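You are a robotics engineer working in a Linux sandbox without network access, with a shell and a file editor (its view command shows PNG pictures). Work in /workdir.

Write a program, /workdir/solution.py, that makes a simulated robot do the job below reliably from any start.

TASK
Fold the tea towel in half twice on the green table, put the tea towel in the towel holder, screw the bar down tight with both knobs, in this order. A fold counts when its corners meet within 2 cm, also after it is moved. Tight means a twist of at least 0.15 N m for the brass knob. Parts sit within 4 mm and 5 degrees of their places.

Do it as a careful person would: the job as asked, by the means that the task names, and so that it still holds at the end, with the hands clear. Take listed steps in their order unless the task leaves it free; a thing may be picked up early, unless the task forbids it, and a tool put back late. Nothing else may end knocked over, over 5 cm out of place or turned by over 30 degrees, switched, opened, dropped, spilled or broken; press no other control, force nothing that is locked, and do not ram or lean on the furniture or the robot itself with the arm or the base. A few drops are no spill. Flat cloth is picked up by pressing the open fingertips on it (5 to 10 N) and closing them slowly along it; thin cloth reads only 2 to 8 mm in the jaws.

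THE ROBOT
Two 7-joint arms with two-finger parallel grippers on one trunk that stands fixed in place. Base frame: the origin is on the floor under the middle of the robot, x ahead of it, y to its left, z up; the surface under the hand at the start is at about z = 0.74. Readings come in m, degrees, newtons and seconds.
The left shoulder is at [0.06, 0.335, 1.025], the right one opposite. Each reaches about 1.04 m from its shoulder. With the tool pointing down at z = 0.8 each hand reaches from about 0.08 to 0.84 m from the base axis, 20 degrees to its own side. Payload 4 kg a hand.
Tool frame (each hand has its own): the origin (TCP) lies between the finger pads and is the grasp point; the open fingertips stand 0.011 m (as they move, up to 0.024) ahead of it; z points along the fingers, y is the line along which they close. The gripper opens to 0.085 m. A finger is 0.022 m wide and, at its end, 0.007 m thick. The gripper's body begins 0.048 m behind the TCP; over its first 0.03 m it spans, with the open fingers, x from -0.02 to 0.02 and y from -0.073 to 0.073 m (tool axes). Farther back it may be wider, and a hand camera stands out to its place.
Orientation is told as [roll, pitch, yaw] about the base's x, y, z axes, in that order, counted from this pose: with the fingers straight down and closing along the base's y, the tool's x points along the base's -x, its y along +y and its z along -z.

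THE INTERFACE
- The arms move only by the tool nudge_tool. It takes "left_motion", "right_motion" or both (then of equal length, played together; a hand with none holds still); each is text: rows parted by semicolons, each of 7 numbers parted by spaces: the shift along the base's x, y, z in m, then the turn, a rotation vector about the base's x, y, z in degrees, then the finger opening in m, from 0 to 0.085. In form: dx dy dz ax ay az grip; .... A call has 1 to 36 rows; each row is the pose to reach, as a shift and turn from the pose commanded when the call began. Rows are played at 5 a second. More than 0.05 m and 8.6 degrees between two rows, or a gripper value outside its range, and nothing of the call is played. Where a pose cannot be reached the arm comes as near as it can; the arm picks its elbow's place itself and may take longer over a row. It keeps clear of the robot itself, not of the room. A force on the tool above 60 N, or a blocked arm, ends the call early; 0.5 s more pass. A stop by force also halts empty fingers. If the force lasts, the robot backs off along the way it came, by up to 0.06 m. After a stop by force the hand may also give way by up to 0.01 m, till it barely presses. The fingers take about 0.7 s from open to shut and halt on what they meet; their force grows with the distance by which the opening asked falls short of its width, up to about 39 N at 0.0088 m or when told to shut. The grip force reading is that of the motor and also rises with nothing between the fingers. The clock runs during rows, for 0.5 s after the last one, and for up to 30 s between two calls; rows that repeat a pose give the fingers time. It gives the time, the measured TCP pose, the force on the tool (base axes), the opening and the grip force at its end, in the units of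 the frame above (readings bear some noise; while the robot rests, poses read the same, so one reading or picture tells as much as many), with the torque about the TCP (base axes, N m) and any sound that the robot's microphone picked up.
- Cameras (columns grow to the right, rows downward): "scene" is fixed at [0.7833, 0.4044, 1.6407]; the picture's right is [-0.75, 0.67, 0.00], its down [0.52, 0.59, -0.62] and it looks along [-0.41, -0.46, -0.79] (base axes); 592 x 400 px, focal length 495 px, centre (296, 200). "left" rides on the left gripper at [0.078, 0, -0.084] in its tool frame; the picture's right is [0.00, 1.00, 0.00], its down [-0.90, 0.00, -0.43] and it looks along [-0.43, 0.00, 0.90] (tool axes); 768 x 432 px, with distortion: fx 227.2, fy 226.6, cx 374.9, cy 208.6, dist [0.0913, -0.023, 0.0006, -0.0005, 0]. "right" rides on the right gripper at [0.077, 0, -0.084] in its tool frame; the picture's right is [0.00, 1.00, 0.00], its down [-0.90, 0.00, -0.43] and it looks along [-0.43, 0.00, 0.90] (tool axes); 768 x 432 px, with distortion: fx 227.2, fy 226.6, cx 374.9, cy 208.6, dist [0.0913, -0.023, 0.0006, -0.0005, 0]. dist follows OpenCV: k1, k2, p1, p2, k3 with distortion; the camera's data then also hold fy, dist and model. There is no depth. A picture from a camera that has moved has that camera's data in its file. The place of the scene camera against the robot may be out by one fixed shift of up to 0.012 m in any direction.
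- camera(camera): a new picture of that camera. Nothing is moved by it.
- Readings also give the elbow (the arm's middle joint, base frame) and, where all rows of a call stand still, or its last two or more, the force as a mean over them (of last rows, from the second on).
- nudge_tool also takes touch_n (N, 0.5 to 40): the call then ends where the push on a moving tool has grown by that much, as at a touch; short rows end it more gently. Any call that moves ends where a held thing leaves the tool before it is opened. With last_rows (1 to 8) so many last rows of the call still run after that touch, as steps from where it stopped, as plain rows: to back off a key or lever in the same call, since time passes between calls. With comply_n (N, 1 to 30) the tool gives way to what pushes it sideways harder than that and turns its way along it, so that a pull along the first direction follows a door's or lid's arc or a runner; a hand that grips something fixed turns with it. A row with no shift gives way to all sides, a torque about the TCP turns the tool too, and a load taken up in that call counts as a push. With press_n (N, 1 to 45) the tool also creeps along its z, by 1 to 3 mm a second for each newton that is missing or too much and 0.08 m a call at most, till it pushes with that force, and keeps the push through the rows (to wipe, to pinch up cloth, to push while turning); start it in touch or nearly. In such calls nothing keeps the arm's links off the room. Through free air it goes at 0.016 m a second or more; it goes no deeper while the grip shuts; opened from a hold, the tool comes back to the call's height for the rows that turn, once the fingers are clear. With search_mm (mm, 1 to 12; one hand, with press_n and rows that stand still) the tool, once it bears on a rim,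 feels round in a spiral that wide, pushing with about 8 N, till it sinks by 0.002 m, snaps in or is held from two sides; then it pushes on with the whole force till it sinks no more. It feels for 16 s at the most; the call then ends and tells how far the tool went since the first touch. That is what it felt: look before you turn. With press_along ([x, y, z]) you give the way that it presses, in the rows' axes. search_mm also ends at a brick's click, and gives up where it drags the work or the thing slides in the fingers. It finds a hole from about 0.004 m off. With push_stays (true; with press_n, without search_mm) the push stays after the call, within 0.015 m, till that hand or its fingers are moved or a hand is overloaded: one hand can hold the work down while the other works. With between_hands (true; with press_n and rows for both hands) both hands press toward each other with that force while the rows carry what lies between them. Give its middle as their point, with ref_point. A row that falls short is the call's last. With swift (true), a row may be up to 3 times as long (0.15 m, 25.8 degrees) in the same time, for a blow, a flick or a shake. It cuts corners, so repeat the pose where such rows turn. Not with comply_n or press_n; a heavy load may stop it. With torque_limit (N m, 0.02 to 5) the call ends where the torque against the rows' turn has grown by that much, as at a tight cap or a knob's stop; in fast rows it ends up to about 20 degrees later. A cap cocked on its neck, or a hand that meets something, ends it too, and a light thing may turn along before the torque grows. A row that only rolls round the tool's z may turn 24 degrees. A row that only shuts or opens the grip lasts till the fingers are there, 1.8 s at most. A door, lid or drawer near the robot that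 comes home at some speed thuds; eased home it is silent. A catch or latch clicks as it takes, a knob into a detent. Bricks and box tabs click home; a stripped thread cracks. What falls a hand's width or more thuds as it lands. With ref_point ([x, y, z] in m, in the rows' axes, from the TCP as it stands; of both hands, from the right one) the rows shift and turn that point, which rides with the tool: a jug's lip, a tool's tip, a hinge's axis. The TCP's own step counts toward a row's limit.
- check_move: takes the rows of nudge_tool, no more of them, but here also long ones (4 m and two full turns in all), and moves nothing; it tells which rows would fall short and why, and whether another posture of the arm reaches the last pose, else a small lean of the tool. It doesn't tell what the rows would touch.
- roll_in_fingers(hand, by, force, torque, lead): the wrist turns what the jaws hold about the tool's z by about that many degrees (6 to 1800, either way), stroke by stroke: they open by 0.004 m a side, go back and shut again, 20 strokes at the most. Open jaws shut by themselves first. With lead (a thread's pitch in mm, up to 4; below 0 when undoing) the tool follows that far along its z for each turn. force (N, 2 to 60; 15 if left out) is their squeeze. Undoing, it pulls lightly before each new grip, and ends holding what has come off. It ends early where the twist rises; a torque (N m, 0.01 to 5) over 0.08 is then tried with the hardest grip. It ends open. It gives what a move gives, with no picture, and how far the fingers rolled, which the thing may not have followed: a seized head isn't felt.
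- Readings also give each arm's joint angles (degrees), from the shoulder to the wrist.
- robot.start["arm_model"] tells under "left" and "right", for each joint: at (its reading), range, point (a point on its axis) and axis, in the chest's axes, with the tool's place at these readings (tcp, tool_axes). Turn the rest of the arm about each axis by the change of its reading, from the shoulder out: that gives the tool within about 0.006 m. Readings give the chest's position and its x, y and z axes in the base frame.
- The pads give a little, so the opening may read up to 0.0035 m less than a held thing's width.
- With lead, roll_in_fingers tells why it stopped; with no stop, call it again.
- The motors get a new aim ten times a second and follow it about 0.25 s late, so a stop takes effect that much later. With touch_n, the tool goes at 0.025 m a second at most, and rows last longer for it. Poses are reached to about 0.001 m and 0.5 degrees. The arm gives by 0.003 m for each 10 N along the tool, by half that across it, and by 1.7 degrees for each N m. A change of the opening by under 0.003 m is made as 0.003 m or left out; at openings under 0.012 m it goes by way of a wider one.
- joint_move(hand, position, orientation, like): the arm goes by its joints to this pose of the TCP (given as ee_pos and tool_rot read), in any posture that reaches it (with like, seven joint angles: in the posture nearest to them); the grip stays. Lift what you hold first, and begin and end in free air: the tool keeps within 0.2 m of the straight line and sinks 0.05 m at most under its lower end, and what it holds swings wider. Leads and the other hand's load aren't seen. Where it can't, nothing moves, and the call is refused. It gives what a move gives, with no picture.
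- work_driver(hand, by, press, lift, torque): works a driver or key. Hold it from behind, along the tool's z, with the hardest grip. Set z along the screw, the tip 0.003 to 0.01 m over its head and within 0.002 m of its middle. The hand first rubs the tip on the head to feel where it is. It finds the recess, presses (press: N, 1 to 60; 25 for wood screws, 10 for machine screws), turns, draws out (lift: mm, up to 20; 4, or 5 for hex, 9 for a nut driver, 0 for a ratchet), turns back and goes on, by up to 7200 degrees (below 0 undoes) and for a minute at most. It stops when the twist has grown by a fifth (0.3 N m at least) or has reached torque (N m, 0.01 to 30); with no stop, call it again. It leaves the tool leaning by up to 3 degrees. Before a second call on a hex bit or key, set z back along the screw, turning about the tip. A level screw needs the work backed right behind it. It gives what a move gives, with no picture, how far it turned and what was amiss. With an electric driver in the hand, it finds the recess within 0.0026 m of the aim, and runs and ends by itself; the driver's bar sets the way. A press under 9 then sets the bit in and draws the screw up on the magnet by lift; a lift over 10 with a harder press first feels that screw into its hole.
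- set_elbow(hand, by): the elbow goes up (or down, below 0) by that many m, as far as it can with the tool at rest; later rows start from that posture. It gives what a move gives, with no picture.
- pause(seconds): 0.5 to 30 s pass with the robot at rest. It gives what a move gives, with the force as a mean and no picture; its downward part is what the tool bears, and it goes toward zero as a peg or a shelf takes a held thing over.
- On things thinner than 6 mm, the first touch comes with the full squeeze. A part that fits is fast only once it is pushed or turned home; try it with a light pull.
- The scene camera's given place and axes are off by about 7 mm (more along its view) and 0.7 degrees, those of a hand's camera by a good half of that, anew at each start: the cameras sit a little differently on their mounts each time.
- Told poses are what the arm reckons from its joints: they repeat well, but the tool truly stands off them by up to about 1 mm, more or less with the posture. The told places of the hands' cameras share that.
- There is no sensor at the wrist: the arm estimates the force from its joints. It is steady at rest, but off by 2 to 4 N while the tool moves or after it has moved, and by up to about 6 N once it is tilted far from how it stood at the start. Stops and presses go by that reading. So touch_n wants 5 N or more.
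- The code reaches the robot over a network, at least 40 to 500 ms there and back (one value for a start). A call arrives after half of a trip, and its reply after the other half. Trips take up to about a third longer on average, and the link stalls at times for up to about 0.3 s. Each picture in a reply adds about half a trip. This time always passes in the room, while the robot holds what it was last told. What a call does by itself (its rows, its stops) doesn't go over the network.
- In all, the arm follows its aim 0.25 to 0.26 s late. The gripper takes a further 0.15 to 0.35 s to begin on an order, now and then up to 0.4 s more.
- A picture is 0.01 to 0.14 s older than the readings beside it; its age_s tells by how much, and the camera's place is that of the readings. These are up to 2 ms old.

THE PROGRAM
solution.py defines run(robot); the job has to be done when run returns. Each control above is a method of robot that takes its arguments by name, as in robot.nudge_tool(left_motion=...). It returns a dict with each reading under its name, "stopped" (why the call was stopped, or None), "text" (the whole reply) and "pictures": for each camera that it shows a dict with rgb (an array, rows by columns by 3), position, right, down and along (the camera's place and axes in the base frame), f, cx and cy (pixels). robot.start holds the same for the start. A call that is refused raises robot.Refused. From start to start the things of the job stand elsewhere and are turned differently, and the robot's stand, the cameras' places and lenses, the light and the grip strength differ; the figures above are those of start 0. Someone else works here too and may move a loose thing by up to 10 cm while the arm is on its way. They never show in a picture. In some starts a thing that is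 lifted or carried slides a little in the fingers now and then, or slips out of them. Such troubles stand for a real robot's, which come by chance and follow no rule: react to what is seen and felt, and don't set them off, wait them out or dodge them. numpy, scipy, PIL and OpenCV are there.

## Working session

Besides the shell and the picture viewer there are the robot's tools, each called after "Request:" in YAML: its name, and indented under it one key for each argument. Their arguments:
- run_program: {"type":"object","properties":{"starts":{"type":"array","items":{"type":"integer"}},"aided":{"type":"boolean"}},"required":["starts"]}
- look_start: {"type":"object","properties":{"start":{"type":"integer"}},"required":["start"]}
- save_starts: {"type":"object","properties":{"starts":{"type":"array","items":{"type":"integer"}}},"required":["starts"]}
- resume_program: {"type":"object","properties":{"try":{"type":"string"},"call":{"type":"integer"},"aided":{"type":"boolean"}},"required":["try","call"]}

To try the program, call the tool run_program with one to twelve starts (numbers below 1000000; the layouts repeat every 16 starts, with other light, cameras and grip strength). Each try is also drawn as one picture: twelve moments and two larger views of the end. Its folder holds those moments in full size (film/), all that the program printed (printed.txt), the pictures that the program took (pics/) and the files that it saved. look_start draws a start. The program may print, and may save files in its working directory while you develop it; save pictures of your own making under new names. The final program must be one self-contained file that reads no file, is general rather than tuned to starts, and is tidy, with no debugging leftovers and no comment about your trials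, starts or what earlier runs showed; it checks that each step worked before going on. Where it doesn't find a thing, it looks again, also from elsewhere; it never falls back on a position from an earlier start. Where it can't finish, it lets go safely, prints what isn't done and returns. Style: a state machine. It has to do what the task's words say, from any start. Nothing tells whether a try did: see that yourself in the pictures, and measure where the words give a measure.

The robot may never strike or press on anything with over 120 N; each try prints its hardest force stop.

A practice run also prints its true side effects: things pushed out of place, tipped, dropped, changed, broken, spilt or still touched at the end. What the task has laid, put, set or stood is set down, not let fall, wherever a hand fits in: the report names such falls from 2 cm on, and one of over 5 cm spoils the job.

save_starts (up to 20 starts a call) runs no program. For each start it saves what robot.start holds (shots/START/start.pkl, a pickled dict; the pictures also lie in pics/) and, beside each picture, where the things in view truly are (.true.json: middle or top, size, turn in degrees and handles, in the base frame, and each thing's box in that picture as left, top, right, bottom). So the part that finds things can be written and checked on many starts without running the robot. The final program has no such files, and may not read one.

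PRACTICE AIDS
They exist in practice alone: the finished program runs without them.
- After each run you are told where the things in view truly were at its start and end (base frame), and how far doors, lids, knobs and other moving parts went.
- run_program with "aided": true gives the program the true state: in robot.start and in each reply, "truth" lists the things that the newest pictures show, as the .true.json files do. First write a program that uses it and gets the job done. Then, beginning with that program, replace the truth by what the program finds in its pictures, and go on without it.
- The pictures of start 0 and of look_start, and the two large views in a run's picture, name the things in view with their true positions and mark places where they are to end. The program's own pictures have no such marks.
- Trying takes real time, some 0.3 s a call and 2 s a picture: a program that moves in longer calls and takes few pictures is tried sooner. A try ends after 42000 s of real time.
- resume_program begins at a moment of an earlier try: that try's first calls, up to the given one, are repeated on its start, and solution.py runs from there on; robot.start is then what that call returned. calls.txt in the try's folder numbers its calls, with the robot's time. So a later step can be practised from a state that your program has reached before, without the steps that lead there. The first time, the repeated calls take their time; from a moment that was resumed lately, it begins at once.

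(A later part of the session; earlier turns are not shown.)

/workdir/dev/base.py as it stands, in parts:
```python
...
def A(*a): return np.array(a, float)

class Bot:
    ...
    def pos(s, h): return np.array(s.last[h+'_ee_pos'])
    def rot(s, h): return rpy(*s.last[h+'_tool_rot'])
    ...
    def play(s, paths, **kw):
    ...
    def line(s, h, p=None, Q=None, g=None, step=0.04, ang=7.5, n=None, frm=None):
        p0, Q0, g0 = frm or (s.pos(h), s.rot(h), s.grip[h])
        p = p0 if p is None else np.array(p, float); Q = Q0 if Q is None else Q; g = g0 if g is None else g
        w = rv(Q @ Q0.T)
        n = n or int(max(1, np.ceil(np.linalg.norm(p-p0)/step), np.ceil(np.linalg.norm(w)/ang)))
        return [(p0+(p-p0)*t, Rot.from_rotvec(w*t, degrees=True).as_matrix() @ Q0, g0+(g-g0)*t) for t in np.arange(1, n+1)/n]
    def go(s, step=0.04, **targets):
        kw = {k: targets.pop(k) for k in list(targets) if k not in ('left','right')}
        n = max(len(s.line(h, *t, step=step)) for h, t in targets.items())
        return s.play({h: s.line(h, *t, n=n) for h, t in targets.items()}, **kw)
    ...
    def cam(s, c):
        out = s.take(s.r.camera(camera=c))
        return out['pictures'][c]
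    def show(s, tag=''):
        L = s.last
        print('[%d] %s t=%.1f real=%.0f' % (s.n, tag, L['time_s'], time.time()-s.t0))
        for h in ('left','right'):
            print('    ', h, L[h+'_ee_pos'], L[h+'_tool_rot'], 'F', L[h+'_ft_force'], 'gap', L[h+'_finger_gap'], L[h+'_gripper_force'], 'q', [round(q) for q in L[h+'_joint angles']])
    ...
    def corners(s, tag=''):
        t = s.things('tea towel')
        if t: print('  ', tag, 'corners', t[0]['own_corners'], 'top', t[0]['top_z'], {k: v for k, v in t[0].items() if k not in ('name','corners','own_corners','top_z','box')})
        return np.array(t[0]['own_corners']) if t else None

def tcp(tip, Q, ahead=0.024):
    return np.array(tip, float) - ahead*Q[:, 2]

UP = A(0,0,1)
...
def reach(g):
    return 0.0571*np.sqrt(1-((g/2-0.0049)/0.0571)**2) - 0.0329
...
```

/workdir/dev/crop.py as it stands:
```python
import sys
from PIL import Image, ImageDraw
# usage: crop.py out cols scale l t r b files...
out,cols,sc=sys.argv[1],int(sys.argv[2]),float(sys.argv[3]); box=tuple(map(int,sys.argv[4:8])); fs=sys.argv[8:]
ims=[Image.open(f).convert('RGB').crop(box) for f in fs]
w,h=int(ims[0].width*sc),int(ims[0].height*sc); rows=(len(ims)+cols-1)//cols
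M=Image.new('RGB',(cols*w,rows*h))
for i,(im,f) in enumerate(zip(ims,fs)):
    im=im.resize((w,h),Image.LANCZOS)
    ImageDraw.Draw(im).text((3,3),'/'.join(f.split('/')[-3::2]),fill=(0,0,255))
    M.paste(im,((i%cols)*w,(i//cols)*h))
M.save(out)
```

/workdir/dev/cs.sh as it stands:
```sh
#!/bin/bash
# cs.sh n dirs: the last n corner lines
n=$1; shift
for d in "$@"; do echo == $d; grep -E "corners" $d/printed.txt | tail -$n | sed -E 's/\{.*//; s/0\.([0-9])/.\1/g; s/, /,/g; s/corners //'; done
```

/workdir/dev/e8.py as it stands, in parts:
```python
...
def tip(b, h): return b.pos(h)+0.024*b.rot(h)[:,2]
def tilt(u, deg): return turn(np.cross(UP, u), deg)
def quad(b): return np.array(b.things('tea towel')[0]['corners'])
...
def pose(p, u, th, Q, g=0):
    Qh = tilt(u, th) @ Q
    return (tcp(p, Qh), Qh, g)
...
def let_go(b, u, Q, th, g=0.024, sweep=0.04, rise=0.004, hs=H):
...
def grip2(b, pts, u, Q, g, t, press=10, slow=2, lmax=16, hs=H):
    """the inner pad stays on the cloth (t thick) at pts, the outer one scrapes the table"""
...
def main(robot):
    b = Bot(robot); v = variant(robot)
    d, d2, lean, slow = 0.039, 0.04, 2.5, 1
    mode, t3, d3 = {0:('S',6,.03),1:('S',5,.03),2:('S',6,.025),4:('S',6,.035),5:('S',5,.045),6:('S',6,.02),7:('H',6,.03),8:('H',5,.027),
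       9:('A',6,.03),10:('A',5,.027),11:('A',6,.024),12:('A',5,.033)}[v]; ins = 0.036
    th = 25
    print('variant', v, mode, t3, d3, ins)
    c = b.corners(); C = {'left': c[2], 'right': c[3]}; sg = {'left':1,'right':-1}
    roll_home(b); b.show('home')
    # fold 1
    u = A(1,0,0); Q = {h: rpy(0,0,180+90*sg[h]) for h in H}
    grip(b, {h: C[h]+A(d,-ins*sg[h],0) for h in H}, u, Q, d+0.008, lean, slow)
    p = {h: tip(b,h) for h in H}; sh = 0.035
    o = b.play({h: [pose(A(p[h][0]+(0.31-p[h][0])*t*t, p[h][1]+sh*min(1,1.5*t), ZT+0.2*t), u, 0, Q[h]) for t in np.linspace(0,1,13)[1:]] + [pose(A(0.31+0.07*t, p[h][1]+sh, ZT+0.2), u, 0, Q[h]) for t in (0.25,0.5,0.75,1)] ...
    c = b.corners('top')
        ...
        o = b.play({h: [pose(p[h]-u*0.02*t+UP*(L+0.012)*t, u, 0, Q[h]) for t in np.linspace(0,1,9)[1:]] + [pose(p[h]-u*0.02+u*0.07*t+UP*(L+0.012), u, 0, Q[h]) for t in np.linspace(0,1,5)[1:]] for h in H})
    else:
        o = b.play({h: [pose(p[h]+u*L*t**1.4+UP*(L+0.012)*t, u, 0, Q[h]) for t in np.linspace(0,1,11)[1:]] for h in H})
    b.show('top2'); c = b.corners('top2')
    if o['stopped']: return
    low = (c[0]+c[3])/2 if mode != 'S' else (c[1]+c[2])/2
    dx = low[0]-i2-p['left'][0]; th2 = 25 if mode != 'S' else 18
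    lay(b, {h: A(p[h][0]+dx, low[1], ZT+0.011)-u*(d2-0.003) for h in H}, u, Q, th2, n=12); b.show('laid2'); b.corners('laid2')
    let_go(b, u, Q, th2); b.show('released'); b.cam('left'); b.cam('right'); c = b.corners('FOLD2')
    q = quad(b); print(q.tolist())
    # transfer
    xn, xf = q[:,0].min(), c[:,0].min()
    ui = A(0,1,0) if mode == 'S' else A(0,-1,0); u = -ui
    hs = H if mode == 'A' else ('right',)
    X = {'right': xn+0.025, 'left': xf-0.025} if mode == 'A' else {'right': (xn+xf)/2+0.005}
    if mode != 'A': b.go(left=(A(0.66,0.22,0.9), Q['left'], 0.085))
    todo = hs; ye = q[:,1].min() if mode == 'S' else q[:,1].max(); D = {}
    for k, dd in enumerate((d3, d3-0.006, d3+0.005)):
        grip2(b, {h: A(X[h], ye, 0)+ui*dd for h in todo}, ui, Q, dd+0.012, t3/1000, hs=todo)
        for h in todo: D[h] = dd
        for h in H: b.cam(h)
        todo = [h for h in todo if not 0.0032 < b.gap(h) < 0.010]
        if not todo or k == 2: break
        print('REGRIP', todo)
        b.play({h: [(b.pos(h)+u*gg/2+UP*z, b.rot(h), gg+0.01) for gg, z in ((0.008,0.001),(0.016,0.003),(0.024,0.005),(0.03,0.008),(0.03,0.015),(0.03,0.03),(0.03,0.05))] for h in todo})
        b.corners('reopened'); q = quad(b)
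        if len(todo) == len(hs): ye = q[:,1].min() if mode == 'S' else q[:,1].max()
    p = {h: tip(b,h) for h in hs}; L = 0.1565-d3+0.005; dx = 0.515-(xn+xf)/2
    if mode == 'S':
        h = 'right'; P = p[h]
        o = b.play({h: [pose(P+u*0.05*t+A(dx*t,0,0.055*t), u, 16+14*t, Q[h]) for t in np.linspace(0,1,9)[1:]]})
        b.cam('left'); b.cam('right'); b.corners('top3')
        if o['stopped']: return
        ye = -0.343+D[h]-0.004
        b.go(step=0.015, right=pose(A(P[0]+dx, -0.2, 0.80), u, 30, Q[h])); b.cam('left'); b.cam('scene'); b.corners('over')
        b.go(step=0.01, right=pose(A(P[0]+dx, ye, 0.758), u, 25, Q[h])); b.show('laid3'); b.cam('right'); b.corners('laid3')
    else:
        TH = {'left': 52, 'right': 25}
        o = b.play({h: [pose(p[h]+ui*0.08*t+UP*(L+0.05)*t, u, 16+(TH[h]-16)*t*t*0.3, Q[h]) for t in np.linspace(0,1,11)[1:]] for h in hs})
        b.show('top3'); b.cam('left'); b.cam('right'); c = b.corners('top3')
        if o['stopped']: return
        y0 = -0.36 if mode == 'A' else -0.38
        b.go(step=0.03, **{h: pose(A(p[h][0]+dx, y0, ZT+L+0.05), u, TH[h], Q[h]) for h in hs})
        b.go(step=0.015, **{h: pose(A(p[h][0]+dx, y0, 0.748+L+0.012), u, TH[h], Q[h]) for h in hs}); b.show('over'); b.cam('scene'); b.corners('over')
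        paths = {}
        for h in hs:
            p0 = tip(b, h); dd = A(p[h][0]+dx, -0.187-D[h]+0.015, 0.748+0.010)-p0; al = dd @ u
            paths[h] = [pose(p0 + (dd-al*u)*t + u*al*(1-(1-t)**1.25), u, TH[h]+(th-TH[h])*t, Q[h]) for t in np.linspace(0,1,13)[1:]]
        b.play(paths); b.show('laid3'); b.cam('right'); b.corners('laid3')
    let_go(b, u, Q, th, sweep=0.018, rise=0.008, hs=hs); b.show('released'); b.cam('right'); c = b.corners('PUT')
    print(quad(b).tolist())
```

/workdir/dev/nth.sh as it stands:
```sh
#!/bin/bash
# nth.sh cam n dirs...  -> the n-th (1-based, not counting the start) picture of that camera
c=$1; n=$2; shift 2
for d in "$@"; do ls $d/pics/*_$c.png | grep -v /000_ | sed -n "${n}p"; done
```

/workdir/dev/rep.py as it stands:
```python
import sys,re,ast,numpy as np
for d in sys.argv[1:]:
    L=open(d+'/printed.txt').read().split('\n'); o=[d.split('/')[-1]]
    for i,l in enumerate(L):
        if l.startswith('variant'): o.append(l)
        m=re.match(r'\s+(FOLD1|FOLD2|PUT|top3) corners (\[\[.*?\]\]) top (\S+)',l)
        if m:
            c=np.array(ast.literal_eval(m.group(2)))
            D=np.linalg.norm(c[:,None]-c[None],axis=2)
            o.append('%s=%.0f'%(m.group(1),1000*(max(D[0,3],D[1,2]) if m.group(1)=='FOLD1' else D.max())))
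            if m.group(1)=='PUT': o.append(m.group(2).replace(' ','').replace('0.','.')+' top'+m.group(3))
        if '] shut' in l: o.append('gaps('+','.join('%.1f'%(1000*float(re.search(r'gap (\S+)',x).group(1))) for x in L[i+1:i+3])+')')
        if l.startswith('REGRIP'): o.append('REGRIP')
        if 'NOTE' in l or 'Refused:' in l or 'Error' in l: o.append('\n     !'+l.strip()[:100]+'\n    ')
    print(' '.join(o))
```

```bash
cd /workdir; dev/cs.sh 6 runs/009_start{0,1,4,5,9,12}; rm -f /tmp/m.png; R="runs/009_start1 runs/009_start5"; python3 dev/crop.py /tmp/m.png 3 1.0 130 20 640 330 $(for r in $R; do dev/nth.sh left 2 $r; dev/nth.sh left 4 $r; dev/nth.sh right 5 $r; done)
```

```text
== runs/009_start0
   FOLD2 [[.589,.211,.75],[.588,.214,.741],[.592,.213,.742],[.591,.217,.749]] top .76 
   shut [[.606,.179,.746],[.592,.214,.741],[.596,.212,.742],[.594,.218,.748]] top .776 
   top3 [[.62,.125,.746],[.604,.159,.741],[.607,.158,.742],[.605,.163,.749]] top .811 
   over [[.632,-.087,.764],[.614,-.055,.741],[.617,-.055,.744],[.616,-.048,.756]] top .816 
   laid3 [[.631,-.188,.752],[.609,-.158,.768],[.613,-.159,.77],[.613,-.157,.774]] top .778 
   PUT [[.632,-.19,.751],[.609,-.159,.766],[.613,-.16,.767],[.613,-.158,.772]] top .772 
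== runs/009_start1
   FOLD2 [[.597,.192,.756],[.593,.199,.741],[.596,.198,.742],[.599,.201,.746]] top .762 
   shut [[.599,.19,.756],[.596,.206,.741],[.598,.206,.743],[.601,.208,.746]] top .772 
   top3 [[.605,.136,.757],[.601,.16,.741],[.604,.16,.743],[.606,.162,.746]] top .811 
   over [[.614,-.08,.757],[.612,-.058,.741],[.614,-.058,.742],[.616,-.057,.744]] top .817 
   laid3 [[.614,-.186,.755],[.61,-.162,.763],[.612,-.163,.763],[.615,-.163,.766]] top .777 
   PUT [[.614,-.189,.755],[.609,-.163,.76],[.612,-.164,.761],[.615,-.164,.763]] top .773 
== runs/009_start4
   FOLD2 [[.593,.193,.747],[.593,.193,.741],[.596,.192,.742],[.596,.199,.746]] top .763 
   shut [[.598,.187,.746],[.597,.203,.741],[.6,.201,.742],[.599,.206,.746]] top .772 
   top3 [[.608,.132,.746],[.603,.156,.741],[.606,.155,.742],[.603,.16,.747]] top .813 
   over [[.615,-.084,.757],[.611,-.057,.741],[.614,-.058,.742],[.612,-.054,.744]] top .818 
   laid3 [[.617,-.184,.755],[.611,-.159,.767],[.614,-.161,.766],[.612,-.158,.77]] top .778 
   PUT [[.618,-.186,.755],[.611,-.16,.765],[.614,-.162,.764],[.612,-.159,.768]] top .774 
== runs/009_start5
   FOLD2 [[.598,.193,.747],[.597,.194,.741],[.6,.193,.742],[.602,.2,.746]] top .758 
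   shut [[.602,.193,.746],[.601,.203,.741],[.605,.201,.742],[.606,.208,.746]] top .772 
   top3 [[.622,.124,.745],[.603,.152,.741],[.606,.152,.742],[.607,.158,.746]] top .815 
   over [[.629,-.106,.762],[.608,-.073,.75],[.612,-.073,.752],[.612,-.068,.762]] top .821 
   laid3 [[.624,-.192,.753],[.6,-.163,.762],[.604,-.164,.764],[.605,-.161,.769]] top .782 
   PUT [[.624,-.193,.753],[.601,-.163,.762],[.604,-.163,.764],[.606,-.161,.769]] top .776 
== runs/009_start9
   FOLD2 [[.591,-.041,.741],[.593,-.04,.755],[.594,-.047,.743],[.596,-.041,.743]] top .763 
   shut [[.59,-.041,.741],[.594,-.024,.758],[.593,-.046,.743],[.594,-.04,.743]] top .765 
   top3 [[.59,.026,.783],[.593,.0,.795],[.593,.008,.781],[.59,.016,.781]] top .94 
   over [[.623,-.351,.751],[.63,-.379,.768],[.623,-.38,.756],[.624,-.366,.751]] top .908 
   laid3 [[.623,-.335,.749],[.629,-.328,.758],[.625,-.339,.752],[.625,-.338,.751]] top .776 
   PUT [[.623,-.335,.749],[.629,-.328,.758],[.625,-.34,.752],[.625,-.338,.751]] top .762 
== runs/009_start12
   FOLD2 [[.591,-.041,.741],[.593,-.039,.756],[.596,-.046,.744],[.595,-.042,.743]] top .764 
   shut [[.585,-.049,.741],[.596,-.025,.756],[.59,-.054,.744],[.589,-.05,.743]] top .765 
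   top3 [[.586,-.003,.774],[.598,-.033,.812],[.588,-.023,.777],[.59,-.016,.778]] top .936 
   over [[.621,-.344,.749],[.636,-.383,.788],[.619,-.386,.752],[.626,-.365,.751]] top .907 
   laid3 [[.62,-.341,.749],[.631,-.319,.759],[.62,-.347,.751],[.625,-.343,.751]] top .779 
   PUT [[.62,-.341,.749],[.63,-.319,.759],[.62,-.347,.751],[.625,-.343,.751]] top .775 
```

View /tmp/m.png

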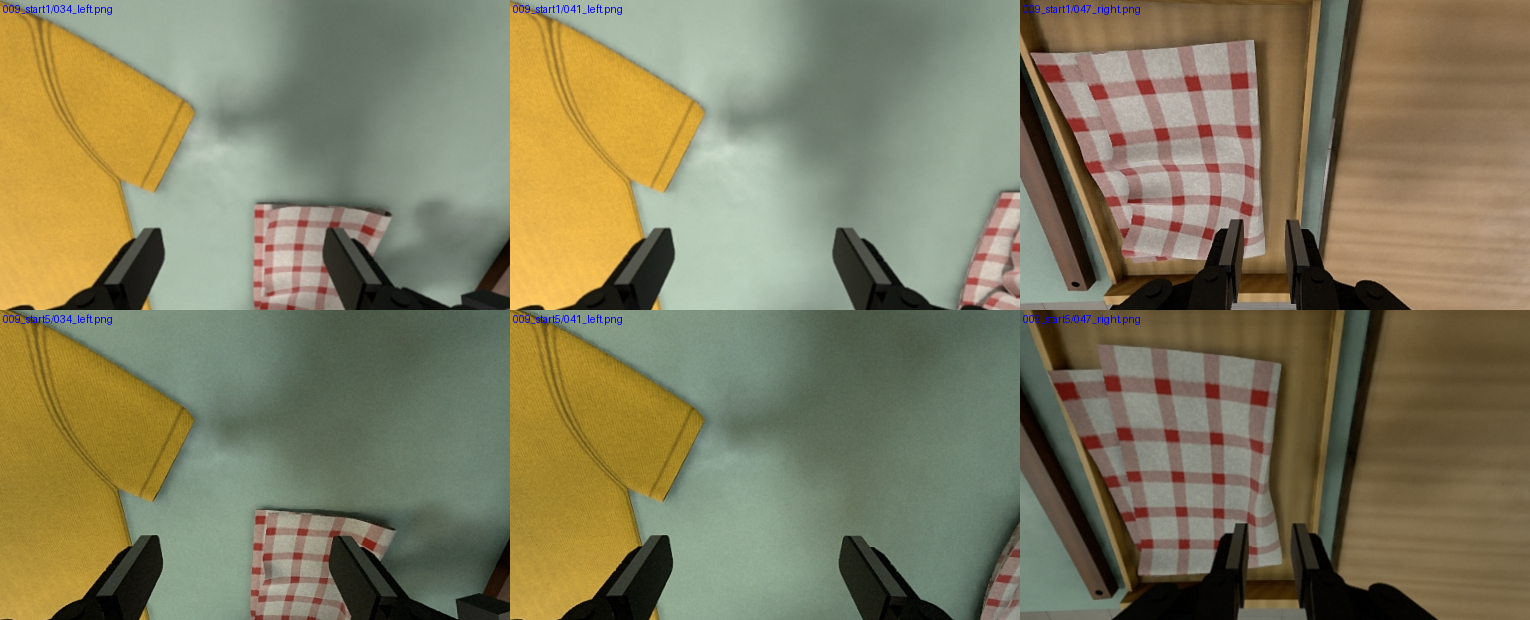

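```bash
cd /workdir; for s in 0 1 4 5 6 7; do echo "== $(grep variant runs/008_start$s/printed.txt)"; grep -E "FOLD2 corners|shut corners" runs/008_start$s/printed.txt | tail -2 | sed -E 's/\{.*//; s/0\.([0-9])/.\1/g; s/, /,/g; s/corners //';  grep -A3 -E "\] pressed" runs/008_start$s/printed.txt | tail -3 | sed -E 's/ q \[.*//' | tr '\n' ' '; echo;  grep -A1 -E "\] shut" runs/008_start$s/printed.txt | tail -1 | sed -E 's/ q \[.*//'; done; rm -f /tmp/m.png; R="runs/008_start0 runs/008_start1 runs/008_start5 runs/008_start6"; python3 dev/crop.py /tmp/m.png 4 2.4 320 160 470 270 $(dev/nth.sh left 2 $R) $(dev/nth.sh left 3 $R)
```

```text
== variant 0 D 4 0.04 0.018
   FOLD2 [[.58,.186,.748],[.592,.189,.741],[.594,.188,.742],[.592,.193,.747]] top .765 
   shut [[.582,.155,.764],[.591,.165,.741],[.593,.165,.744],[.59,.168,.764]] top .765 
     left [0.5623, 0.179, 0.763] [4.3, 0.2, 180.0] F [-1.3, -1.5, 9.2] gap 0.0504 0.9      right [0.3943, 0.1796, 0.7625] [3.8, 0.0, 180.0] F [-0.5, -0.9, 10.3] gap 0.0504 1.7     torque [[0.34, 0.31, 0.01], [0.08, 0.14, 0.16]] 
     left [0.5632, 0.1629, 0.7666] [16.2, 0.4, -179.9] F [0.2, 0.7, 8.6] gap 0.008 14.2
== variant 1 D 5 0.04 0.036
   FOLD2 [[.597,.191,.754],[.594,.193,.741],[.597,.192,.742],[.601,.199,.747]] top .762 
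   shut [[.597,.174,.767],[.591,.17,.741],[.594,.169,.742],[.601,.165,.747]] top .771 
     left [0.5645, 0.1848, 0.7629] [4.7, 0.0, -179.9] F [-4.5, 0.4, 10.0] gap 0.0512 2.7      right [0.3964, 0.1872, 0.7615] [4.4, 0.0, -180.0] F [-1.1, 0.0, 10.0] gap 0.052 2.4     torque [[0.28, -0.09, 0.27], [0.29, -0.02, -0.1]] 
     left [0.5669, 0.1675, 0.7671] [16.4, 0.4, -179.9] F [-1.4, 1.9, 11.5] gap 0.0076 21.7
== variant 4 D 7 0.04 0.036
   FOLD2 [[.59,.188,.75],[.593,.188,.741],[.596,.185,.742],[.592,.194,.75]] top .759 
   shut [[.589,.157,.765],[.59,.164,.741],[.595,.162,.743],[.59,.163,.762]] top .765 
     left [0.5596, 0.1805, 0.7639] [6.6, 0.0, -179.8] F [-1.6, 2.8, 9.7] gap 0.0512 2.0      right [0.3911, 0.1839, 0.7631] [5.9, 0.2, 179.7] F [1.1, 1.4, 9.6] gap 0.0512 3.2     torque [[0.14, 0.32, 0.21], [0.52, 0.06, -0.15]] 
     left [0.561, 0.162, 0.7683] [16.4, 0.2, 179.8] F [3.0, 1.4, 7.8] gap 0.0032 31.3
== variant 5 D 4 0.06 0.036
   FOLD2 [[.596,.197,.748],[.597,.198,.741],[.6,.197,.742],[.6,.204,.747]] top .759 
   shut [[.584,.155,.787],[.59,.151,.743],[.588,.155,.755],[.586,.154,.761]] top .792 
     left [0.5665, 0.1799, 0.7575] [2.8, 0.1, -179.9] F [-3.5, -0.1, 9.8] gap 0.0716 2.9      right [0.3999, 0.1808, 0.757] [2.9, 0.1, -179.5] F [-0.5, -0.5, 9.9] gap 0.0721 4.2     torque [[0.3, -0.16, 0.03], [-0.27, 0.32, 0.34]] 
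     left [0.5664, 0.1537, 0.7661] [15.7, 0.0, -179.7] F [-3.2, 0.1, 9.3] gap 0.0092 18.1
== variant 6 D 5 0.06 0.018
   FOLD2 [[.578,.187,.748],[.594,.19,.741],[.595,.19,.743],[.594,.193,.747]] top .76 
   shut [[.579,.142,.752],[.592,.141,.741],[.594,.142,.743],[.592,.147,.749]] top .773 
     left [0.5606, 0.168, 0.7579] [3.6, 0.3, -179.9] F [-2.3, 2.3, 8.7] gap 0.0715 2.5      right [0.3922, 0.1712, 0.7568] [3.1, 0.2, -180.0] F [-1.5, 3.0, 10.2] gap 0.0727 4.1     torque [[0.15, -0.01, 0.06], [-0.26, -0.09, 0.08]] 
     left [0.5607, 0.1412, 0.7662] [16.0, 0.1, -179.6] F [-0.6, 1.9, 3.4] gap 0.0108 23.6
== variant 7 D 6 0.06 0.036
   FOLD2 [[.591,.19,.753],[.594,.19,.741],[.597,.188,.742],[.593,.196,.752]] top .762 
   shut [[.565,.153,.784],[.586,.152,.742],[.586,.147,.756],[.58,.146,.767]] top .784 
     left [0.5615, 0.1716, 0.7586] [4.0, 0.2, -179.8] F [-2.2, 0.7, 10.4] gap 0.0716 3.3      right [0.3929, 0.1748, 0.7572] [3.4, 0.1, -179.9] F [1.0, 1.1, 9.3] gap 0.0716 4.2     torque [[0.33, 0.3, 0.04], [0.19, 0.1, 0.11]] 
     left [0.562, 0.1447, 0.7687] [15.8, 0.7, -179.7] F [0.9, -0.3, 7.9] gap 0.0077 18.4
```

View /tmp/m.png

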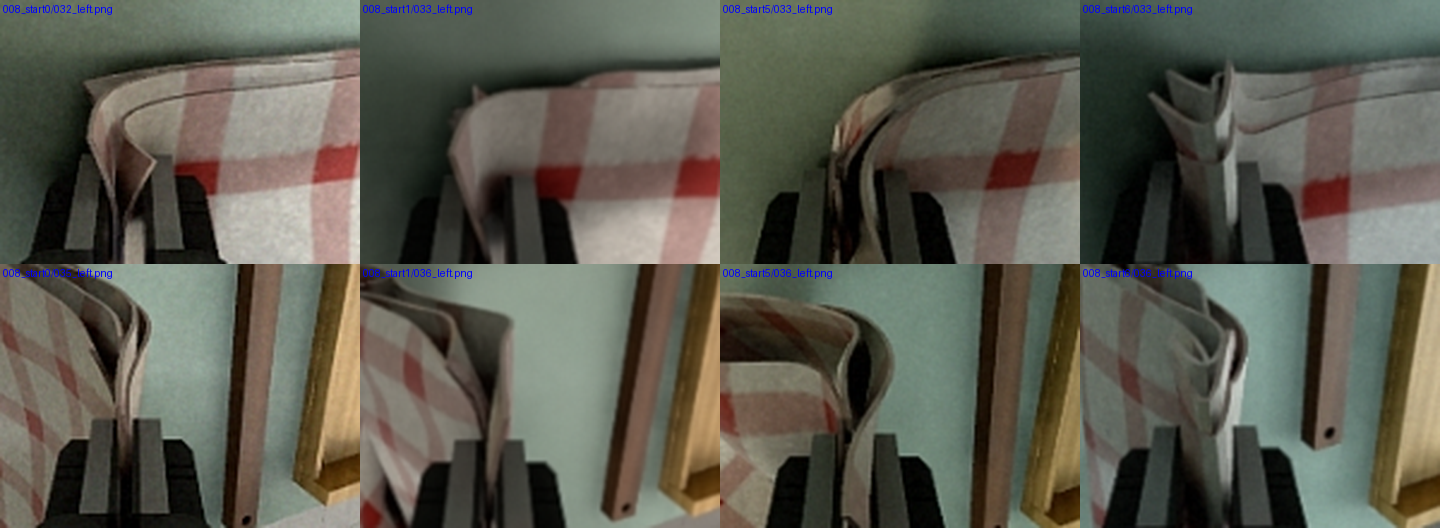

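```bash
cd /workdir/dev; python3 - <<'E'
s=open('e8.py').read()
a=s.index("    mode, t3, d3 =");z=s.index("    th = 25\n")
s=s[:a]+"""    t3, d3, lm, fr, fix = {0:(3,.035,16,.5,'F'),1:(3,.045,16,.5,'P'),2:(3,.06,16,.5,'F'),4:(5,.035,16,.3,'P'),5:(5,.035,16,.7,'F'),6:(5,.035,16,.5,'P'),7:(8,.04,30,.5,'F'),8:(3,.035,4,.5,'P'),
       9:(5,.04,16,.5,'F'),10:(5,.05,16,.5,'P'),11:(12,.035,40,.5,'F'),12:(5,.035,16,.15,'F')}[v]; ins = 0.036; mode = 'S'
"""+s[z:]
s=s.replace("print('variant', v, mode, t3, d3, ins)","print('variant', v, t3, d3, lm, fr, fix)")
s=s.replace("b.show('released'); b.cam('left'); b.cam('right'); c = b.corners('FOLD2')","b.show('released'); b.cam('left'); c = b.corners('FOLD2')")
s=s[:s.index("    # transfer")]+'''    # transfer
    xn, xf = q[:,0].min(), c[:,0].min()
    ui = A(0,1,0); u = -ui; h = 'right'; hs = (h,)
    X = xn+(xf-xn)*fr
    b.go(left=(A(0.66,0.12,0.86), Q['left'], 0.085)) if fr < 0.45 else b.go(left=(A(0.62,0.25,0.9), Q['left'], 0.085))
    ye = q[:,1].min()
    th3 = -grip2(b, {h: A(X, ye, 0)+ui*d3}, ui, Q, d3+0.012, t3/1000, hs=hs, lmax=lm)
    P = tip(b,h); dx = 0.515-(xn+xf)/2
    o = b.play({h: [pose(P+u*0.05*t+A(dx*t,0,0.055*t), u, th3+(30-th3)*t, Q[h]) for t in np.linspace(0,1,9)[1:]]})
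    b.cam('scene'); c = b.corners('top3')
    if o['stopped']: return
    b.go(step=0.015, right=pose(A(P[0]+dx, -0.2, 0.80), u, 30, Q[h])); b.cam('right'); c = b.corners('over')
    ye = -0.2 + (-0.186-c[1:,1].mean())
    b.go(step=0.01, right=pose(A(P[0]+dx, ye, 0.766), u, 25, Q[h])); b.show('laid3'); b.corners('laid3')
    let_go(b, u, Q, th, g=0.02, sweep=0.008, rise=0.008, hs=hs); b.show('released'); b.cam('right'); c = b.corners('PUT')
    print(quad(b).tolist())
    for k in range(2):
        s = c[1:].mean(0)-c[0]; s[2] = 0
        if np.linalg.norm(s) < 0.01: break
        x = min(c[0,0], c[1:,0].min())-0.035; zf = 0.748
        if fix == 'F':
            g = 0.07; t = 0.003; Qh = tilt(u, -np.degrees(t/(g+0.007))) @ Q[h]
            mid = A(x, c[1:,1].max()+0.002-g/2, zf+0.002)
            b.go(right=(tcp(mid+UP*0.05, Qh), Qh, g)); b.go(step=0.015, right=(tcp(mid+UP*0.003, Qh, reach(g)), Qh, g))
            b.play({h: b.line(h, n=7)}, press_n=5); b.show('pressed')
            p0, Q0 = b.pos(h), b.rot(h); n = max(2, int(round(s[1]/0.004))); rows = []
            for f in np.repeat(np.arange(1, n+1)/n, 2):
                gg = g-s[1]*f; rows.append((p0+A(s[0]*f, s[1]*f/2, reach(gg)-reach(g)), Q0, gg))
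            rows += [rows[-1]]*2 + [(rows[-1][0]+UP*z, Q0, gg) for z in (0.005,0.015,0.04,0.07,0.1)]
        else:
            Qh = Q[h]; mid = A(x, c[0,1]-0.03, zf+0.004)
            b.go(right=(tcp(mid+UP*0.05, Qh), Qh, 0)); b.go(step=0.015, right=(tcp(mid+UP*0.003, Qh), Qh, 0))
            b.play({h: b.line(h, n=7)}, press_n=3); b.show('pressed')
            p0, Q0 = b.pos(h), b.rot(h)
            rows = [(p0+s*f, Q0, 0) for f in np.linspace(0,1,9)[1:]]
            rows += [rows[-1]]*2 + [(rows[-1][0]+UP*z, Q0, 0) for z in (0.005,0.015,0.04,0.07,0.1)]
        b.play({h: rows}); b.cam('right'); c = b.corners('FIXED')
'''
open('e9.py','w').write(s)
E
cat base.py e9.py > ../solution.py; python3 -c "import ast;ast.parse(open('../solution.py').read())"; sed -i "s/(FOLD1|FOLD2|PUT|top3)/(FOLD1|FOLD2|PUT|FIXED)/; s/if m.group(1)=='PUT': o.append(m.group(2).replace(' ','').replace('0.','.')+' top'+m.group(3))/if m.group(1) in('PUT','FIXED'): o.append(str(np.round(1000*(c-c[1])).astype(int)[[0,2,3]].tolist()).replace(' ','')+'@'+str(c[1,:2]))/" rep.py
```

```text
(no output)
```

Request:
run_program:
  starts: [0,1,2,4,5,6,7,8,9,10,11,12]
  aided: true

```text
start 0: the program ran to its end; ended at 112 s after 39 calls; force stops 0; side effects: none; picture: runs/010_start0/film.png
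truly, at the start (base frame, m): tea towel middle [0.585, 0.08, 0.741], its own corners [[0.802, -0.074, 0.741], [0.804, 0.237, 0.741], [0.366, 0.238, 0.741], [0.367, -0.077, 0.742]], 99% lying open; green table top [0.675, 0.29, 0.74], turned 90.0 degrees; towel holder top [0.515, -0.265, 0.748], turned -180.0 degrees; holder bar middle [0.5, -0.097, 0.748], turned -179.0 degrees; brass knob middle [0.718, -0.122, 0.749], turned 95.0 degrees; brass knob middle [0.749, -0.182, 0.749], turned 97.0 degrees; towel holder middle [0.515, -0.265, 0.772], turned -180.0 degrees
truly, at the end (base frame, m): tea towel middle [0.516, -0.263, 0.752], its own corners [[0.612, -0.204, 0.755], [0.609, -0.173, 0.749], [0.612, -0.177, 0.751], [0.612, -0.174, 0.757]], 27% lying open; green table top [0.675, 0.29, 0.74], turned 90.0 degrees; towel holder top [0.515, -0.265, 0.748], turned -180.0 degrees; holder bar middle [0.5, -0.097, 0.748], turned -179.0 degrees; brass knob middle [0.718, -0.122, 0.749], turned 95.0 degrees; brass knob middle [0.749, -0.182, 0.749], turned 97.0 degrees; towel holder middle [0.515, -0.265, 0.772], turned -180.0 degrees; yellow t-shirt middle [0.601, 0.53, 0.742], its own corners (two of the hem, then the upper outer ends) [[0.369, 0.364, 0.742], [0.369, 0.697, 0.742], [0.716, 0.783, 0.743], [0.716, 0.278, 0.743]], the middle of its top edge [0.804, 0.53, 0.742], 100% lying open

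start 1: the program ran to its end; ended at 114 s after 39 calls; force stops 0; side effects: none; picture: runs/010_start1/film.png
truly, at the start (base frame, m): tea towel middle [0.585, 0.08, 0.741], its own corners [[0.802, -0.074, 0.741], [0.804, 0.237, 0.741], [0.366, 0.238, 0.741], [0.367, -0.077, 0.742]], 99% lying open; green table top [0.675, 0.29, 0.74], turned 90.0 degrees; towel holder top [0.515, -0.265, 0.748], turned -180.0 degrees; holder bar middle [0.517, -0.117, 0.748], turned 177.0 degrees; brass knob middle [0.743, -0.156, 0.749], turned 117.0 degrees; brass knob middle [0.714, -0.248, 0.749], turned 73.0 degrees; towel holder middle [0.515, -0.265, 0.772], turned -180.0 degrees
truly, at the end (base frame, m): tea towel middle [0.526, -0.24, 0.753], its own corners [[0.634, -0.177, 0.755], [0.631, -0.176, 0.749], [0.633, -0.174, 0.751], [0.634, -0.163, 0.757]], 25% lying open; green table top [0.675, 0.29, 0.74], turned 90.0 degrees; towel holder top [0.515, -0.265, 0.748], turned -180.0 degrees; holder bar middle [0.517, -0.117, 0.748], turned 177.0 degrees; brass knob middle [0.743, -0.156, 0.749], turned 117.0 degrees; brass knob middle [0.714, -0.248, 0.749], turned 73.0 degrees; towel holder middle [0.515, -0.265, 0.772], turned -180.0 degrees; yellow t-shirt middle [0.601, 0.53, 0.742], its own corners (two of the hem, then the upper outer ends) [[0.369, 0.364, 0.742], [0.369, 0.697, 0.742], [0.716, 0.783, 0.743], [0.716, 0.278, 0.743]], the middle of its top edge [0.804, 0.53, 0.742], 100% lying open; filter leaflet middle [0.648, -0.15, 0.533], turned -90.0 degrees

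start 2: the program ran to its end; ended at 98 s after 40 calls; force stops 0; side effects: none; picture: runs/010_start2/film.png
truly, at the start (base frame, m): tea towel middle [0.585, 0.08, 0.741], its own corners [[0.802, -0.074, 0.741], [0.804, 0.237, 0.741], [0.366, 0.238, 0.741], [0.367, -0.077, 0.742]], 99% lying open; green table top [0.675, 0.29, 0.74], turned 90.0 degrees; towel holder top [0.515, -0.265, 0.748], turned -180.0 degrees; holder bar middle [0.543, -0.095, 0.748], turned -180.0 degrees; brass knob middle [0.77, -0.172, 0.749], turned 67.0 degrees; brass knob middle [0.745, -0.125, 0.749], turned 75.0 degrees; towel holder middle [0.515, -0.265, 0.772], turned -180.0 degrees
truly, at the end (base frame, m): tea towel middle [0.516, -0.298, 0.765], its own corners [[0.587, -0.223, 0.758], [0.596, -0.225, 0.749], [0.59, -0.222, 0.75], [0.589, -0.216, 0.759]], 18% lying open; green table top [0.675, 0.29, 0.74], turned 90.0 degrees; towel holder top [0.515, -0.265, 0.748], turned -180.0 degrees; holder bar middle [0.543, -0.095, 0.748], turned -180.0 degrees; brass knob middle [0.77, -0.172, 0.749], turned 67.0 degrees; brass knob middle [0.745, -0.125, 0.749], turned 75.0 degrees; towel holder middle [0.515, -0.265, 0.772], turned -180.0 degrees; yellow t-shirt middle [0.601, 0.53, 0.742], its own corners (two of the hem, then the upper outer ends) [[0.369, 0.364, 0.742], [0.369, 0.697, 0.742], [0.716, 0.783, 0.743], [0.716, 0.278, 0.743]], the middle of its top edge [0.804, 0.53, 0.742], 100% lying open

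start 4: the program ran to its end; ended at 90 s after 29 calls; force stops 0; side effects: none; picture: runs/010_start4/film.png
truly, at the start (base frame, m): tea towel middle [0.585, 0.08, 0.741], its own corners [[0.802, -0.074, 0.741], [0.804, 0.237, 0.741], [0.366, 0.238, 0.741], [0.367, -0.077, 0.742]], 99% lying open; green table top [0.675, 0.29, 0.74], turned 90.0 degrees; towel holder top [0.515, -0.265, 0.748], turned -180.0 degrees; holder bar middle [0.514, -0.119, 0.748], turned -178.0 degrees; brass knob middle [0.726, -0.111, 0.749], turned 80.0 degrees; brass knob middle [0.754, -0.249, 0.749], turned 66.0 degrees; towel holder middle [0.515, -0.265, 0.772], turned -180.0 degrees
truly, at the end (base frame, m): tea towel middle [0.511, -0.255, 0.752], its own corners [[0.6, -0.172, 0.756], [0.6, -0.167, 0.749], [0.603, -0.169, 0.75], [0.6, -0.165, 0.755]], 26% lying open; green table top [0.675, 0.29, 0.74], turned 90.0 degrees; towel holder top [0.515, -0.265, 0.748], turned -180.0 degrees; holder bar middle [0.514, -0.119, 0.748], turned -178.0 degrees; brass knob middle [0.726, -0.111, 0.749], turned 80.0 degrees; brass knob middle [0.754, -0.249, 0.749], turned 66.0 degrees; towel holder middle [0.515, -0.265, 0.772], turned -180.0 degrees; yellow t-shirt middle [0.601, 0.53, 0.742], its own corners (two of the hem, then the upper outer ends) [[0.369, 0.364, 0.742], [0.369, 0.697, 0.742], [0.716, 0.783, 0.743], [0.716, 0.278, 0.743]], the middle of its top edge [0.804, 0.53, 0.742], 100% lying open

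start 5: the program ran to its end; ended at 112 s after 39 calls; force stops 0; side effects: none; picture: runs/010_start5/film.png
truly, at the start (base frame, m): tea towel middle [0.585, 0.08, 0.741], its own corners [[0.802, -0.074, 0.741], [0.804, 0.237, 0.741], [0.366, 0.238, 0.741], [0.367, -0.077, 0.742]], 99% lying open; green table top [0.675, 0.29, 0.74], turned 90.0 degrees; towel holder top [0.515, -0.265, 0.748], turned -180.0 degrees; holder bar middle [0.515, -0.109, 0.748], turned -176.0 degrees; brass knob middle [0.759, -0.148, 0.749], turned 118.0 degrees; brass knob middle [0.72, -0.228, 0.749], turned 94.0 degrees; towel holder middle [0.515, -0.265, 0.772], turned -180.0 degrees
truly, at the end (base frame, m): tea towel middle [0.53, -0.248, 0.752], its own corners [[0.649, -0.224, 0.762], [0.633, -0.172, 0.749], [0.636, -0.173, 0.75], [0.638, -0.171, 0.754]], 28% lying open; green table top [0.675, 0.29, 0.74], turned 90.0 degrees; towel holder top [0.515, -0.265, 0.748], turned -180.0 degrees; holder bar middle [0.515, -0.109, 0.748], turned -176.0 degrees; brass knob middle [0.759, -0.148, 0.749], turned 118.0 degrees; brass knob middle [0.72, -0.228, 0.749], turned 94.0 degrees; towel holder middle [0.515, -0.265, 0.772], turned -180.0 degrees; yellow t-shirt middle [0.601, 0.53, 0.742], its own corners (two of the hem, then the upper outer ends) [[0.369, 0.364, 0.742], [0.369, 0.697, 0.742], [0.716, 0.783, 0.743], [0.716, 0.278, 0.743]], the middle of its top edge [0.804, 0.53, 0.742], 100% lying open

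start 6: the program ran to its end; ended at 98 s after 34 calls; force stops 0; side effects: none; picture: runs/010_start6/film.png
truly, at the start (base frame, m): tea towel middle [0.585, 0.08, 0.741], its own corners [[0.802, -0.075, 0.741], [0.804, 0.236, 0.741], [0.366, 0.237, 0.741], [0.367, -0.077, 0.742]], 99% lying open; green table top [0.675, 0.29, 0.74], turned 90.0 degrees; towel holder top [0.515, -0.265, 0.748], turned -180.0 degrees; holder bar middle [0.595, -0.1, 0.748], turned 180.0 degrees; brass knob middle [0.758, -0.15, 0.749], turned 63.0 degrees; brass knob middle [0.765, -0.226, 0.749], turned 62.0 degrees; towel holder middle [0.515, -0.265, 0.772], turned -180.0 degrees
truly, at the end (base frame, m): tea towel middle [0.526, -0.259, 0.752], its own corners [[0.62, -0.175, 0.759], [0.617, -0.174, 0.749], [0.619, -0.171, 0.751], [0.619, -0.17, 0.757]], 26% lying open; green table top [0.675, 0.29, 0.74], turned 90.0 degrees; towel holder top [0.515, -0.265, 0.748], turned -180.0 degrees; holder bar middle [0.595, -0.1, 0.748], turned 180.0 degrees; brass knob middle [0.758, -0.15, 0.749], turned 63.0 degrees; brass knob middle [0.765, -0.226, 0.749], turned 62.0 degrees; towel holder middle [0.515, -0.265, 0.772], turned -180.0 degrees; yellow t-shirt middle [0.601, 0.53, 0.742], its own corners (two of the hem, then the upper outer ends) [[0.37, 0.363, 0.742], [0.37, 0.696, 0.742], [0.716, 0.782, 0.743], [0.716, 0.278, 0.743]], the middle of its top edge [0.804, 0.53, 0.742], 100% lying open; filter leaflet middle [0.648, -0.15, 0.533], turned -90.0 degrees

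start 7: the program ran to its end; ended at 93 s after 34 calls; force stops 0; side effects: none; picture: runs/010_start7/film.png
truly, at the start (base frame, m): tea towel middle [0.585, 0.08, 0.741], its own corners [[0.802, -0.074, 0.741], [0.804, 0.237, 0.741], [0.366, 0.238, 0.741], [0.367, -0.077, 0.742]], 99% lying open; green table top [0.675, 0.29, 0.74], turned 90.0 degrees; towel holder top [0.515, -0.265, 0.748], turned -180.0 degrees; holder bar middle [0.5, -0.105, 0.748], turned -176.0 degrees; brass knob middle [0.695, -0.098, 0.749], turned 69.0 degrees; brass knob middle [0.712, -0.163, 0.749], turned 119.0 degrees; towel holder middle [0.515, -0.265, 0.772], turned -180.0 degrees
truly, at the end (base frame, m): tea towel middle [0.512, -0.261, 0.752], its own corners [[0.608, -0.184, 0.757], [0.605, -0.18, 0.749], [0.609, -0.175, 0.751], [0.604, -0.17, 0.757]], 26% lying open; green table top [0.675, 0.29, 0.74], turned 90.0 degrees; towel holder top [0.515, -0.265, 0.748], turned 180.0 degrees; holder bar middle [0.5, -0.105, 0.748], turned -176.0 degrees; brass knob middle [0.695, -0.098, 0.749], turned 69.0 degrees; brass knob middle [0.712, -0.163, 0.749], turned 119.0 degrees; towel holder middle [0.515, -0.265, 0.772], turned 180.0 degrees; yellow t-shirt middle [0.601, 0.53, 0.742], its own corners (two of the hem, then the upper outer ends) [[0.369, 0.364, 0.742], [0.369, 0.697, 0.742], [0.716, 0.783, 0.743], [0.716, 0.278, 0.743]], the middle of its top edge [0.804, 0.53, 0.742], 100% lying open

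start 8: the program ran to its end; ended at 102 s after 34 calls; force stops 0; side effects: none; picture: runs/010_start8/film.png
truly, at the start (base frame, m): tea towel middle [0.585, 0.08, 0.741], its own corners [[0.802, -0.074, 0.741], [0.804, 0.237, 0.741], [0.366, 0.238, 0.741], [0.367, -0.077, 0.742]], 99% lying open; green table top [0.675, 0.29, 0.74], turned 90.0 degrees; towel holder top [0.515, -0.265, 0.748], turned -180.0 degrees; holder bar middle [0.523, -0.123, 0.748], turned -177.0 degrees; brass knob middle [0.709, -0.113, 0.749], turned 72.0 degrees; brass knob middle [0.7, -0.247, 0.749], turned 90.0 degrees; towel holder middle [0.515, -0.265, 0.772], turned -180.0 degrees
truly, at the end (base frame, m): tea towel middle [0.519, -0.253, 0.753], its own corners [[0.611, -0.167, 0.755], [0.613, -0.172, 0.749], [0.612, -0.169, 0.75], [0.608, -0.163, 0.755]], 25% lying open; green table top [0.675, 0.29, 0.74], turned 90.0 degrees; towel holder top [0.515, -0.265, 0.748], turned -180.0 degrees; holder bar middle [0.523, -0.123, 0.748], turned -177.0 degrees; brass knob middle [0.709, -0.113, 0.749], turned 72.0 degrees; brass knob middle [0.7, -0.247, 0.749], turned 90.0 degrees; towel holder middle [0.515, -0.265, 0.772], turned -180.0 degrees; yellow t-shirt middle [0.601, 0.53, 0.742], its own corners (two of the hem, then the upper outer ends) [[0.369, 0.364, 0.742], [0.369, 0.697, 0.742], [0.716, 0.783, 0.743], [0.716, 0.278, 0.743]], the middle of its top edge [0.804, 0.53, 0.742], 100% lying open

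start 9: the program ran to its end; ended at 100 s after 39 calls; force stops 0; side effects: none; picture: runs/010_start9/film.png
truly, at the start (base frame, m): tea towel middle [0.585, 0.08, 0.741], its own corners [[0.802, -0.074, 0.741], [0.804, 0.237, 0.741], [0.366, 0.238, 0.741], [0.367, -0.077, 0.742]], 99% lying open; green table top [0.675, 0.29, 0.74], turned 90.0 degrees; towel holder top [0.515, -0.265, 0.748], turned -180.0 degrees; holder bar middle [0.51, -0.115, 0.748], turned 176.0 degrees; brass knob middle [0.697, -0.125, 0.749], turned 91.0 degrees; brass knob middle [0.704, -0.26, 0.749], turned 120.0 degrees; towel holder middle [0.515, -0.265, 0.772], turned -180.0 degrees
truly, at the end (base frame, m): tea towel middle [0.517, -0.262, 0.752], its own corners [[0.623, -0.207, 0.754], [0.61, -0.172, 0.749], [0.615, -0.176, 0.75], [0.611, -0.172, 0.758]], 27% lying open; green table top [0.675, 0.29, 0.74], turned 90.0 degrees; towel holder top [0.515, -0.265, 0.748], turned -180.0 degrees; holder bar middle [0.51, -0.115, 0.748], turned 176.0 degrees; brass knob middle [0.697, -0.125, 0.749], turned 91.0 degrees; brass knob middle [0.704, -0.26, 0.749], turned 120.0 degrees; towel holder middle [0.515, -0.265, 0.772], turned -180.0 degrees; yellow t-shirt middle [0.601, 0.53, 0.742], its own corners (two of the hem, then the upper outer ends) [[0.369, 0.364, 0.742], [0.369, 0.697, 0.742], [0.716, 0.783, 0.743], [0.716, 0.278, 0.743]], the middle of its top edge [0.804, 0.53, 0.742], 100% lying open

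start 10: the program ran to its end; ended at 102 s after 39 calls; force stops 0; side effects: none; picture: runs/010_start10/film.png
truly, at the start (base frame, m): tea towel middle [0.585, 0.08, 0.741], its own corners [[0.802, -0.074, 0.741], [0.804, 0.237, 0.741], [0.366, 0.238, 0.741], [0.367, -0.077, 0.742]], 99% lying open; green table top [0.675, 0.29, 0.74], turned 90.0 degrees; towel holder top [0.515, -0.265, 0.748], turned -180.0 degrees; holder bar middle [0.52, -0.095, 0.748], turned 179.0 degrees; brass knob middle [0.736, -0.152, 0.749], turned 123.0 degrees; brass knob middle [0.731, -0.215, 0.749], turned 84.0 degrees; towel holder middle [0.515, -0.265, 0.772], turned -180.0 degrees
truly, at the end (base frame, m): tea towel middle [0.517, -0.253, 0.752], its own corners [[0.611, -0.172, 0.755], [0.611, -0.174, 0.749], [0.611, -0.165, 0.75], [0.61, -0.163, 0.755]], 26% lying open; green table top [0.675, 0.29, 0.74], turned 90.0 degrees; towel holder top [0.515, -0.265, 0.748], turned -180.0 degrees; holder bar middle [0.52, -0.095, 0.748], turned 179.0 degrees; brass knob middle [0.736, -0.152, 0.749], turned 123.0 degrees; brass knob middle [0.731, -0.215, 0.749], turned 84.0 degrees; towel holder middle [0.515, -0.265, 0.772], turned -180.0 degrees; yellow t-shirt middle [0.601, 0.53, 0.742], its own corners (two of the hem, then the upper outer ends) [[0.369, 0.364, 0.742], [0.369, 0.697, 0.742], [0.716, 0.783, 0.743], [0.716, 0.278, 0.743]], the middle of its top edge [0.804, 0.53, 0.742], 100% lying open

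start 11: the program ran to its end; ended at 100 s after 39 calls; force stops 0; side effects: none; picture: runs/010_start11/film.png
truly, at the start (base frame, m): tea towel middle [0.585, 0.08, 0.741], its own corners [[0.802, -0.075, 0.741], [0.804, 0.236, 0.741], [0.366, 0.237, 0.741], [0.367, -0.077, 0.742]], 99% lying open; green table top [0.675, 0.29, 0.74], turned 90.0 degrees; towel holder top [0.515, -0.265, 0.748], turned -180.0 degrees; holder bar middle [0.497, -0.12, 0.748], turned 176.0 degrees; brass knob middle [0.702, -0.129, 0.749], turned 77.0 degrees; brass knob middle [0.727, -0.228, 0.749], turned 67.0 degrees; towel holder middle [0.515, -0.265, 0.772], turned -180.0 degrees
truly, at the end (base frame, m): tea towel middle [0.525, -0.261, 0.752], its own corners [[0.621, -0.205, 0.766], [0.623, -0.175, 0.749], [0.625, -0.177, 0.75], [0.62, -0.174, 0.751]], 26% lying open; green table top [0.675, 0.29, 0.74], turned 90.0 degrees; towel holder top [0.515, -0.265, 0.748], turned 180.0 degrees; holder bar middle [0.497, -0.12, 0.748], turned 176.0 degrees; brass knob middle [0.702, -0.129, 0.749], turned 77.0 degrees; brass knob middle [0.727, -0.228, 0.749], turned 67.0 degrees; towel holder middle [0.515, -0.265, 0.772], turned 180.0 degrees; yellow t-shirt middle [0.601, 0.53, 0.742], its own corners (two of the hem, then the upper outer ends) [[0.37, 0.363, 0.742], [0.37, 0.696, 0.742], [0.716, 0.782, 0.743], [0.716, 0.278, 0.743]], the middle of its top edge [0.804, 0.53, 0.742], 100% lying open

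start 12: the program ran to its end; ended at 81 s after 29 calls; force stops 0; side effects: none; picture: runs/010_start12/film.png
truly, at the start (base frame, m): tea towel middle [0.585, 0.08, 0.741], its own corners [[0.802, -0.074, 0.741], [0.804, 0.237, 0.741], [0.366, 0.238, 0.741], [0.367, -0.077, 0.742]], 99% lying open; green table top [0.675, 0.29, 0.74], turned 90.0 degrees; towel holder top [0.515, -0.265, 0.748], turned -180.0 degrees; holder bar middle [0.508, -0.101, 0.748], turned 177.0 degrees; brass knob middle [0.73, -0.153, 0.749], turned 124.0 degrees; brass knob middle [0.77, -0.226, 0.749], turned 124.0 degrees; towel holder middle [0.515, -0.265, 0.772], turned -180.0 degrees
truly, at the end (base frame, m): tea towel middle [0.496, -0.286, 0.753], its own corners [[0.566, -0.187, 0.756], [0.566, -0.18, 0.749], [0.569, -0.181, 0.75], [0.564, -0.177, 0.757]], 25% lying open; green table top [0.675, 0.29, 0.74], turned 90.0 degrees; towel holder top [0.515, -0.265, 0.748], turned -180.0 degrees; holder bar middle [0.508, -0.101, 0.748], turned 177.0 degrees; brass knob middle [0.73, -0.153, 0.749], turned 124.0 degrees; brass knob middle [0.77, -0.226, 0.749], turned 124.0 degrees; towel holder middle [0.515, -0.265, 0.772], turned -180.0 degrees; yellow t-shirt middle [0.601, 0.53, 0.742], its own corners (two of the hem, then the upper outer ends) [[0.369, 0.364, 0.742], [0.369, 0.697, 0.742], [0.716, 0.783, 0.743], [0.716, 0.278, 0.743]], the middle of its top edge [0.804, 0.53, 0.742], 100% lying open
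```

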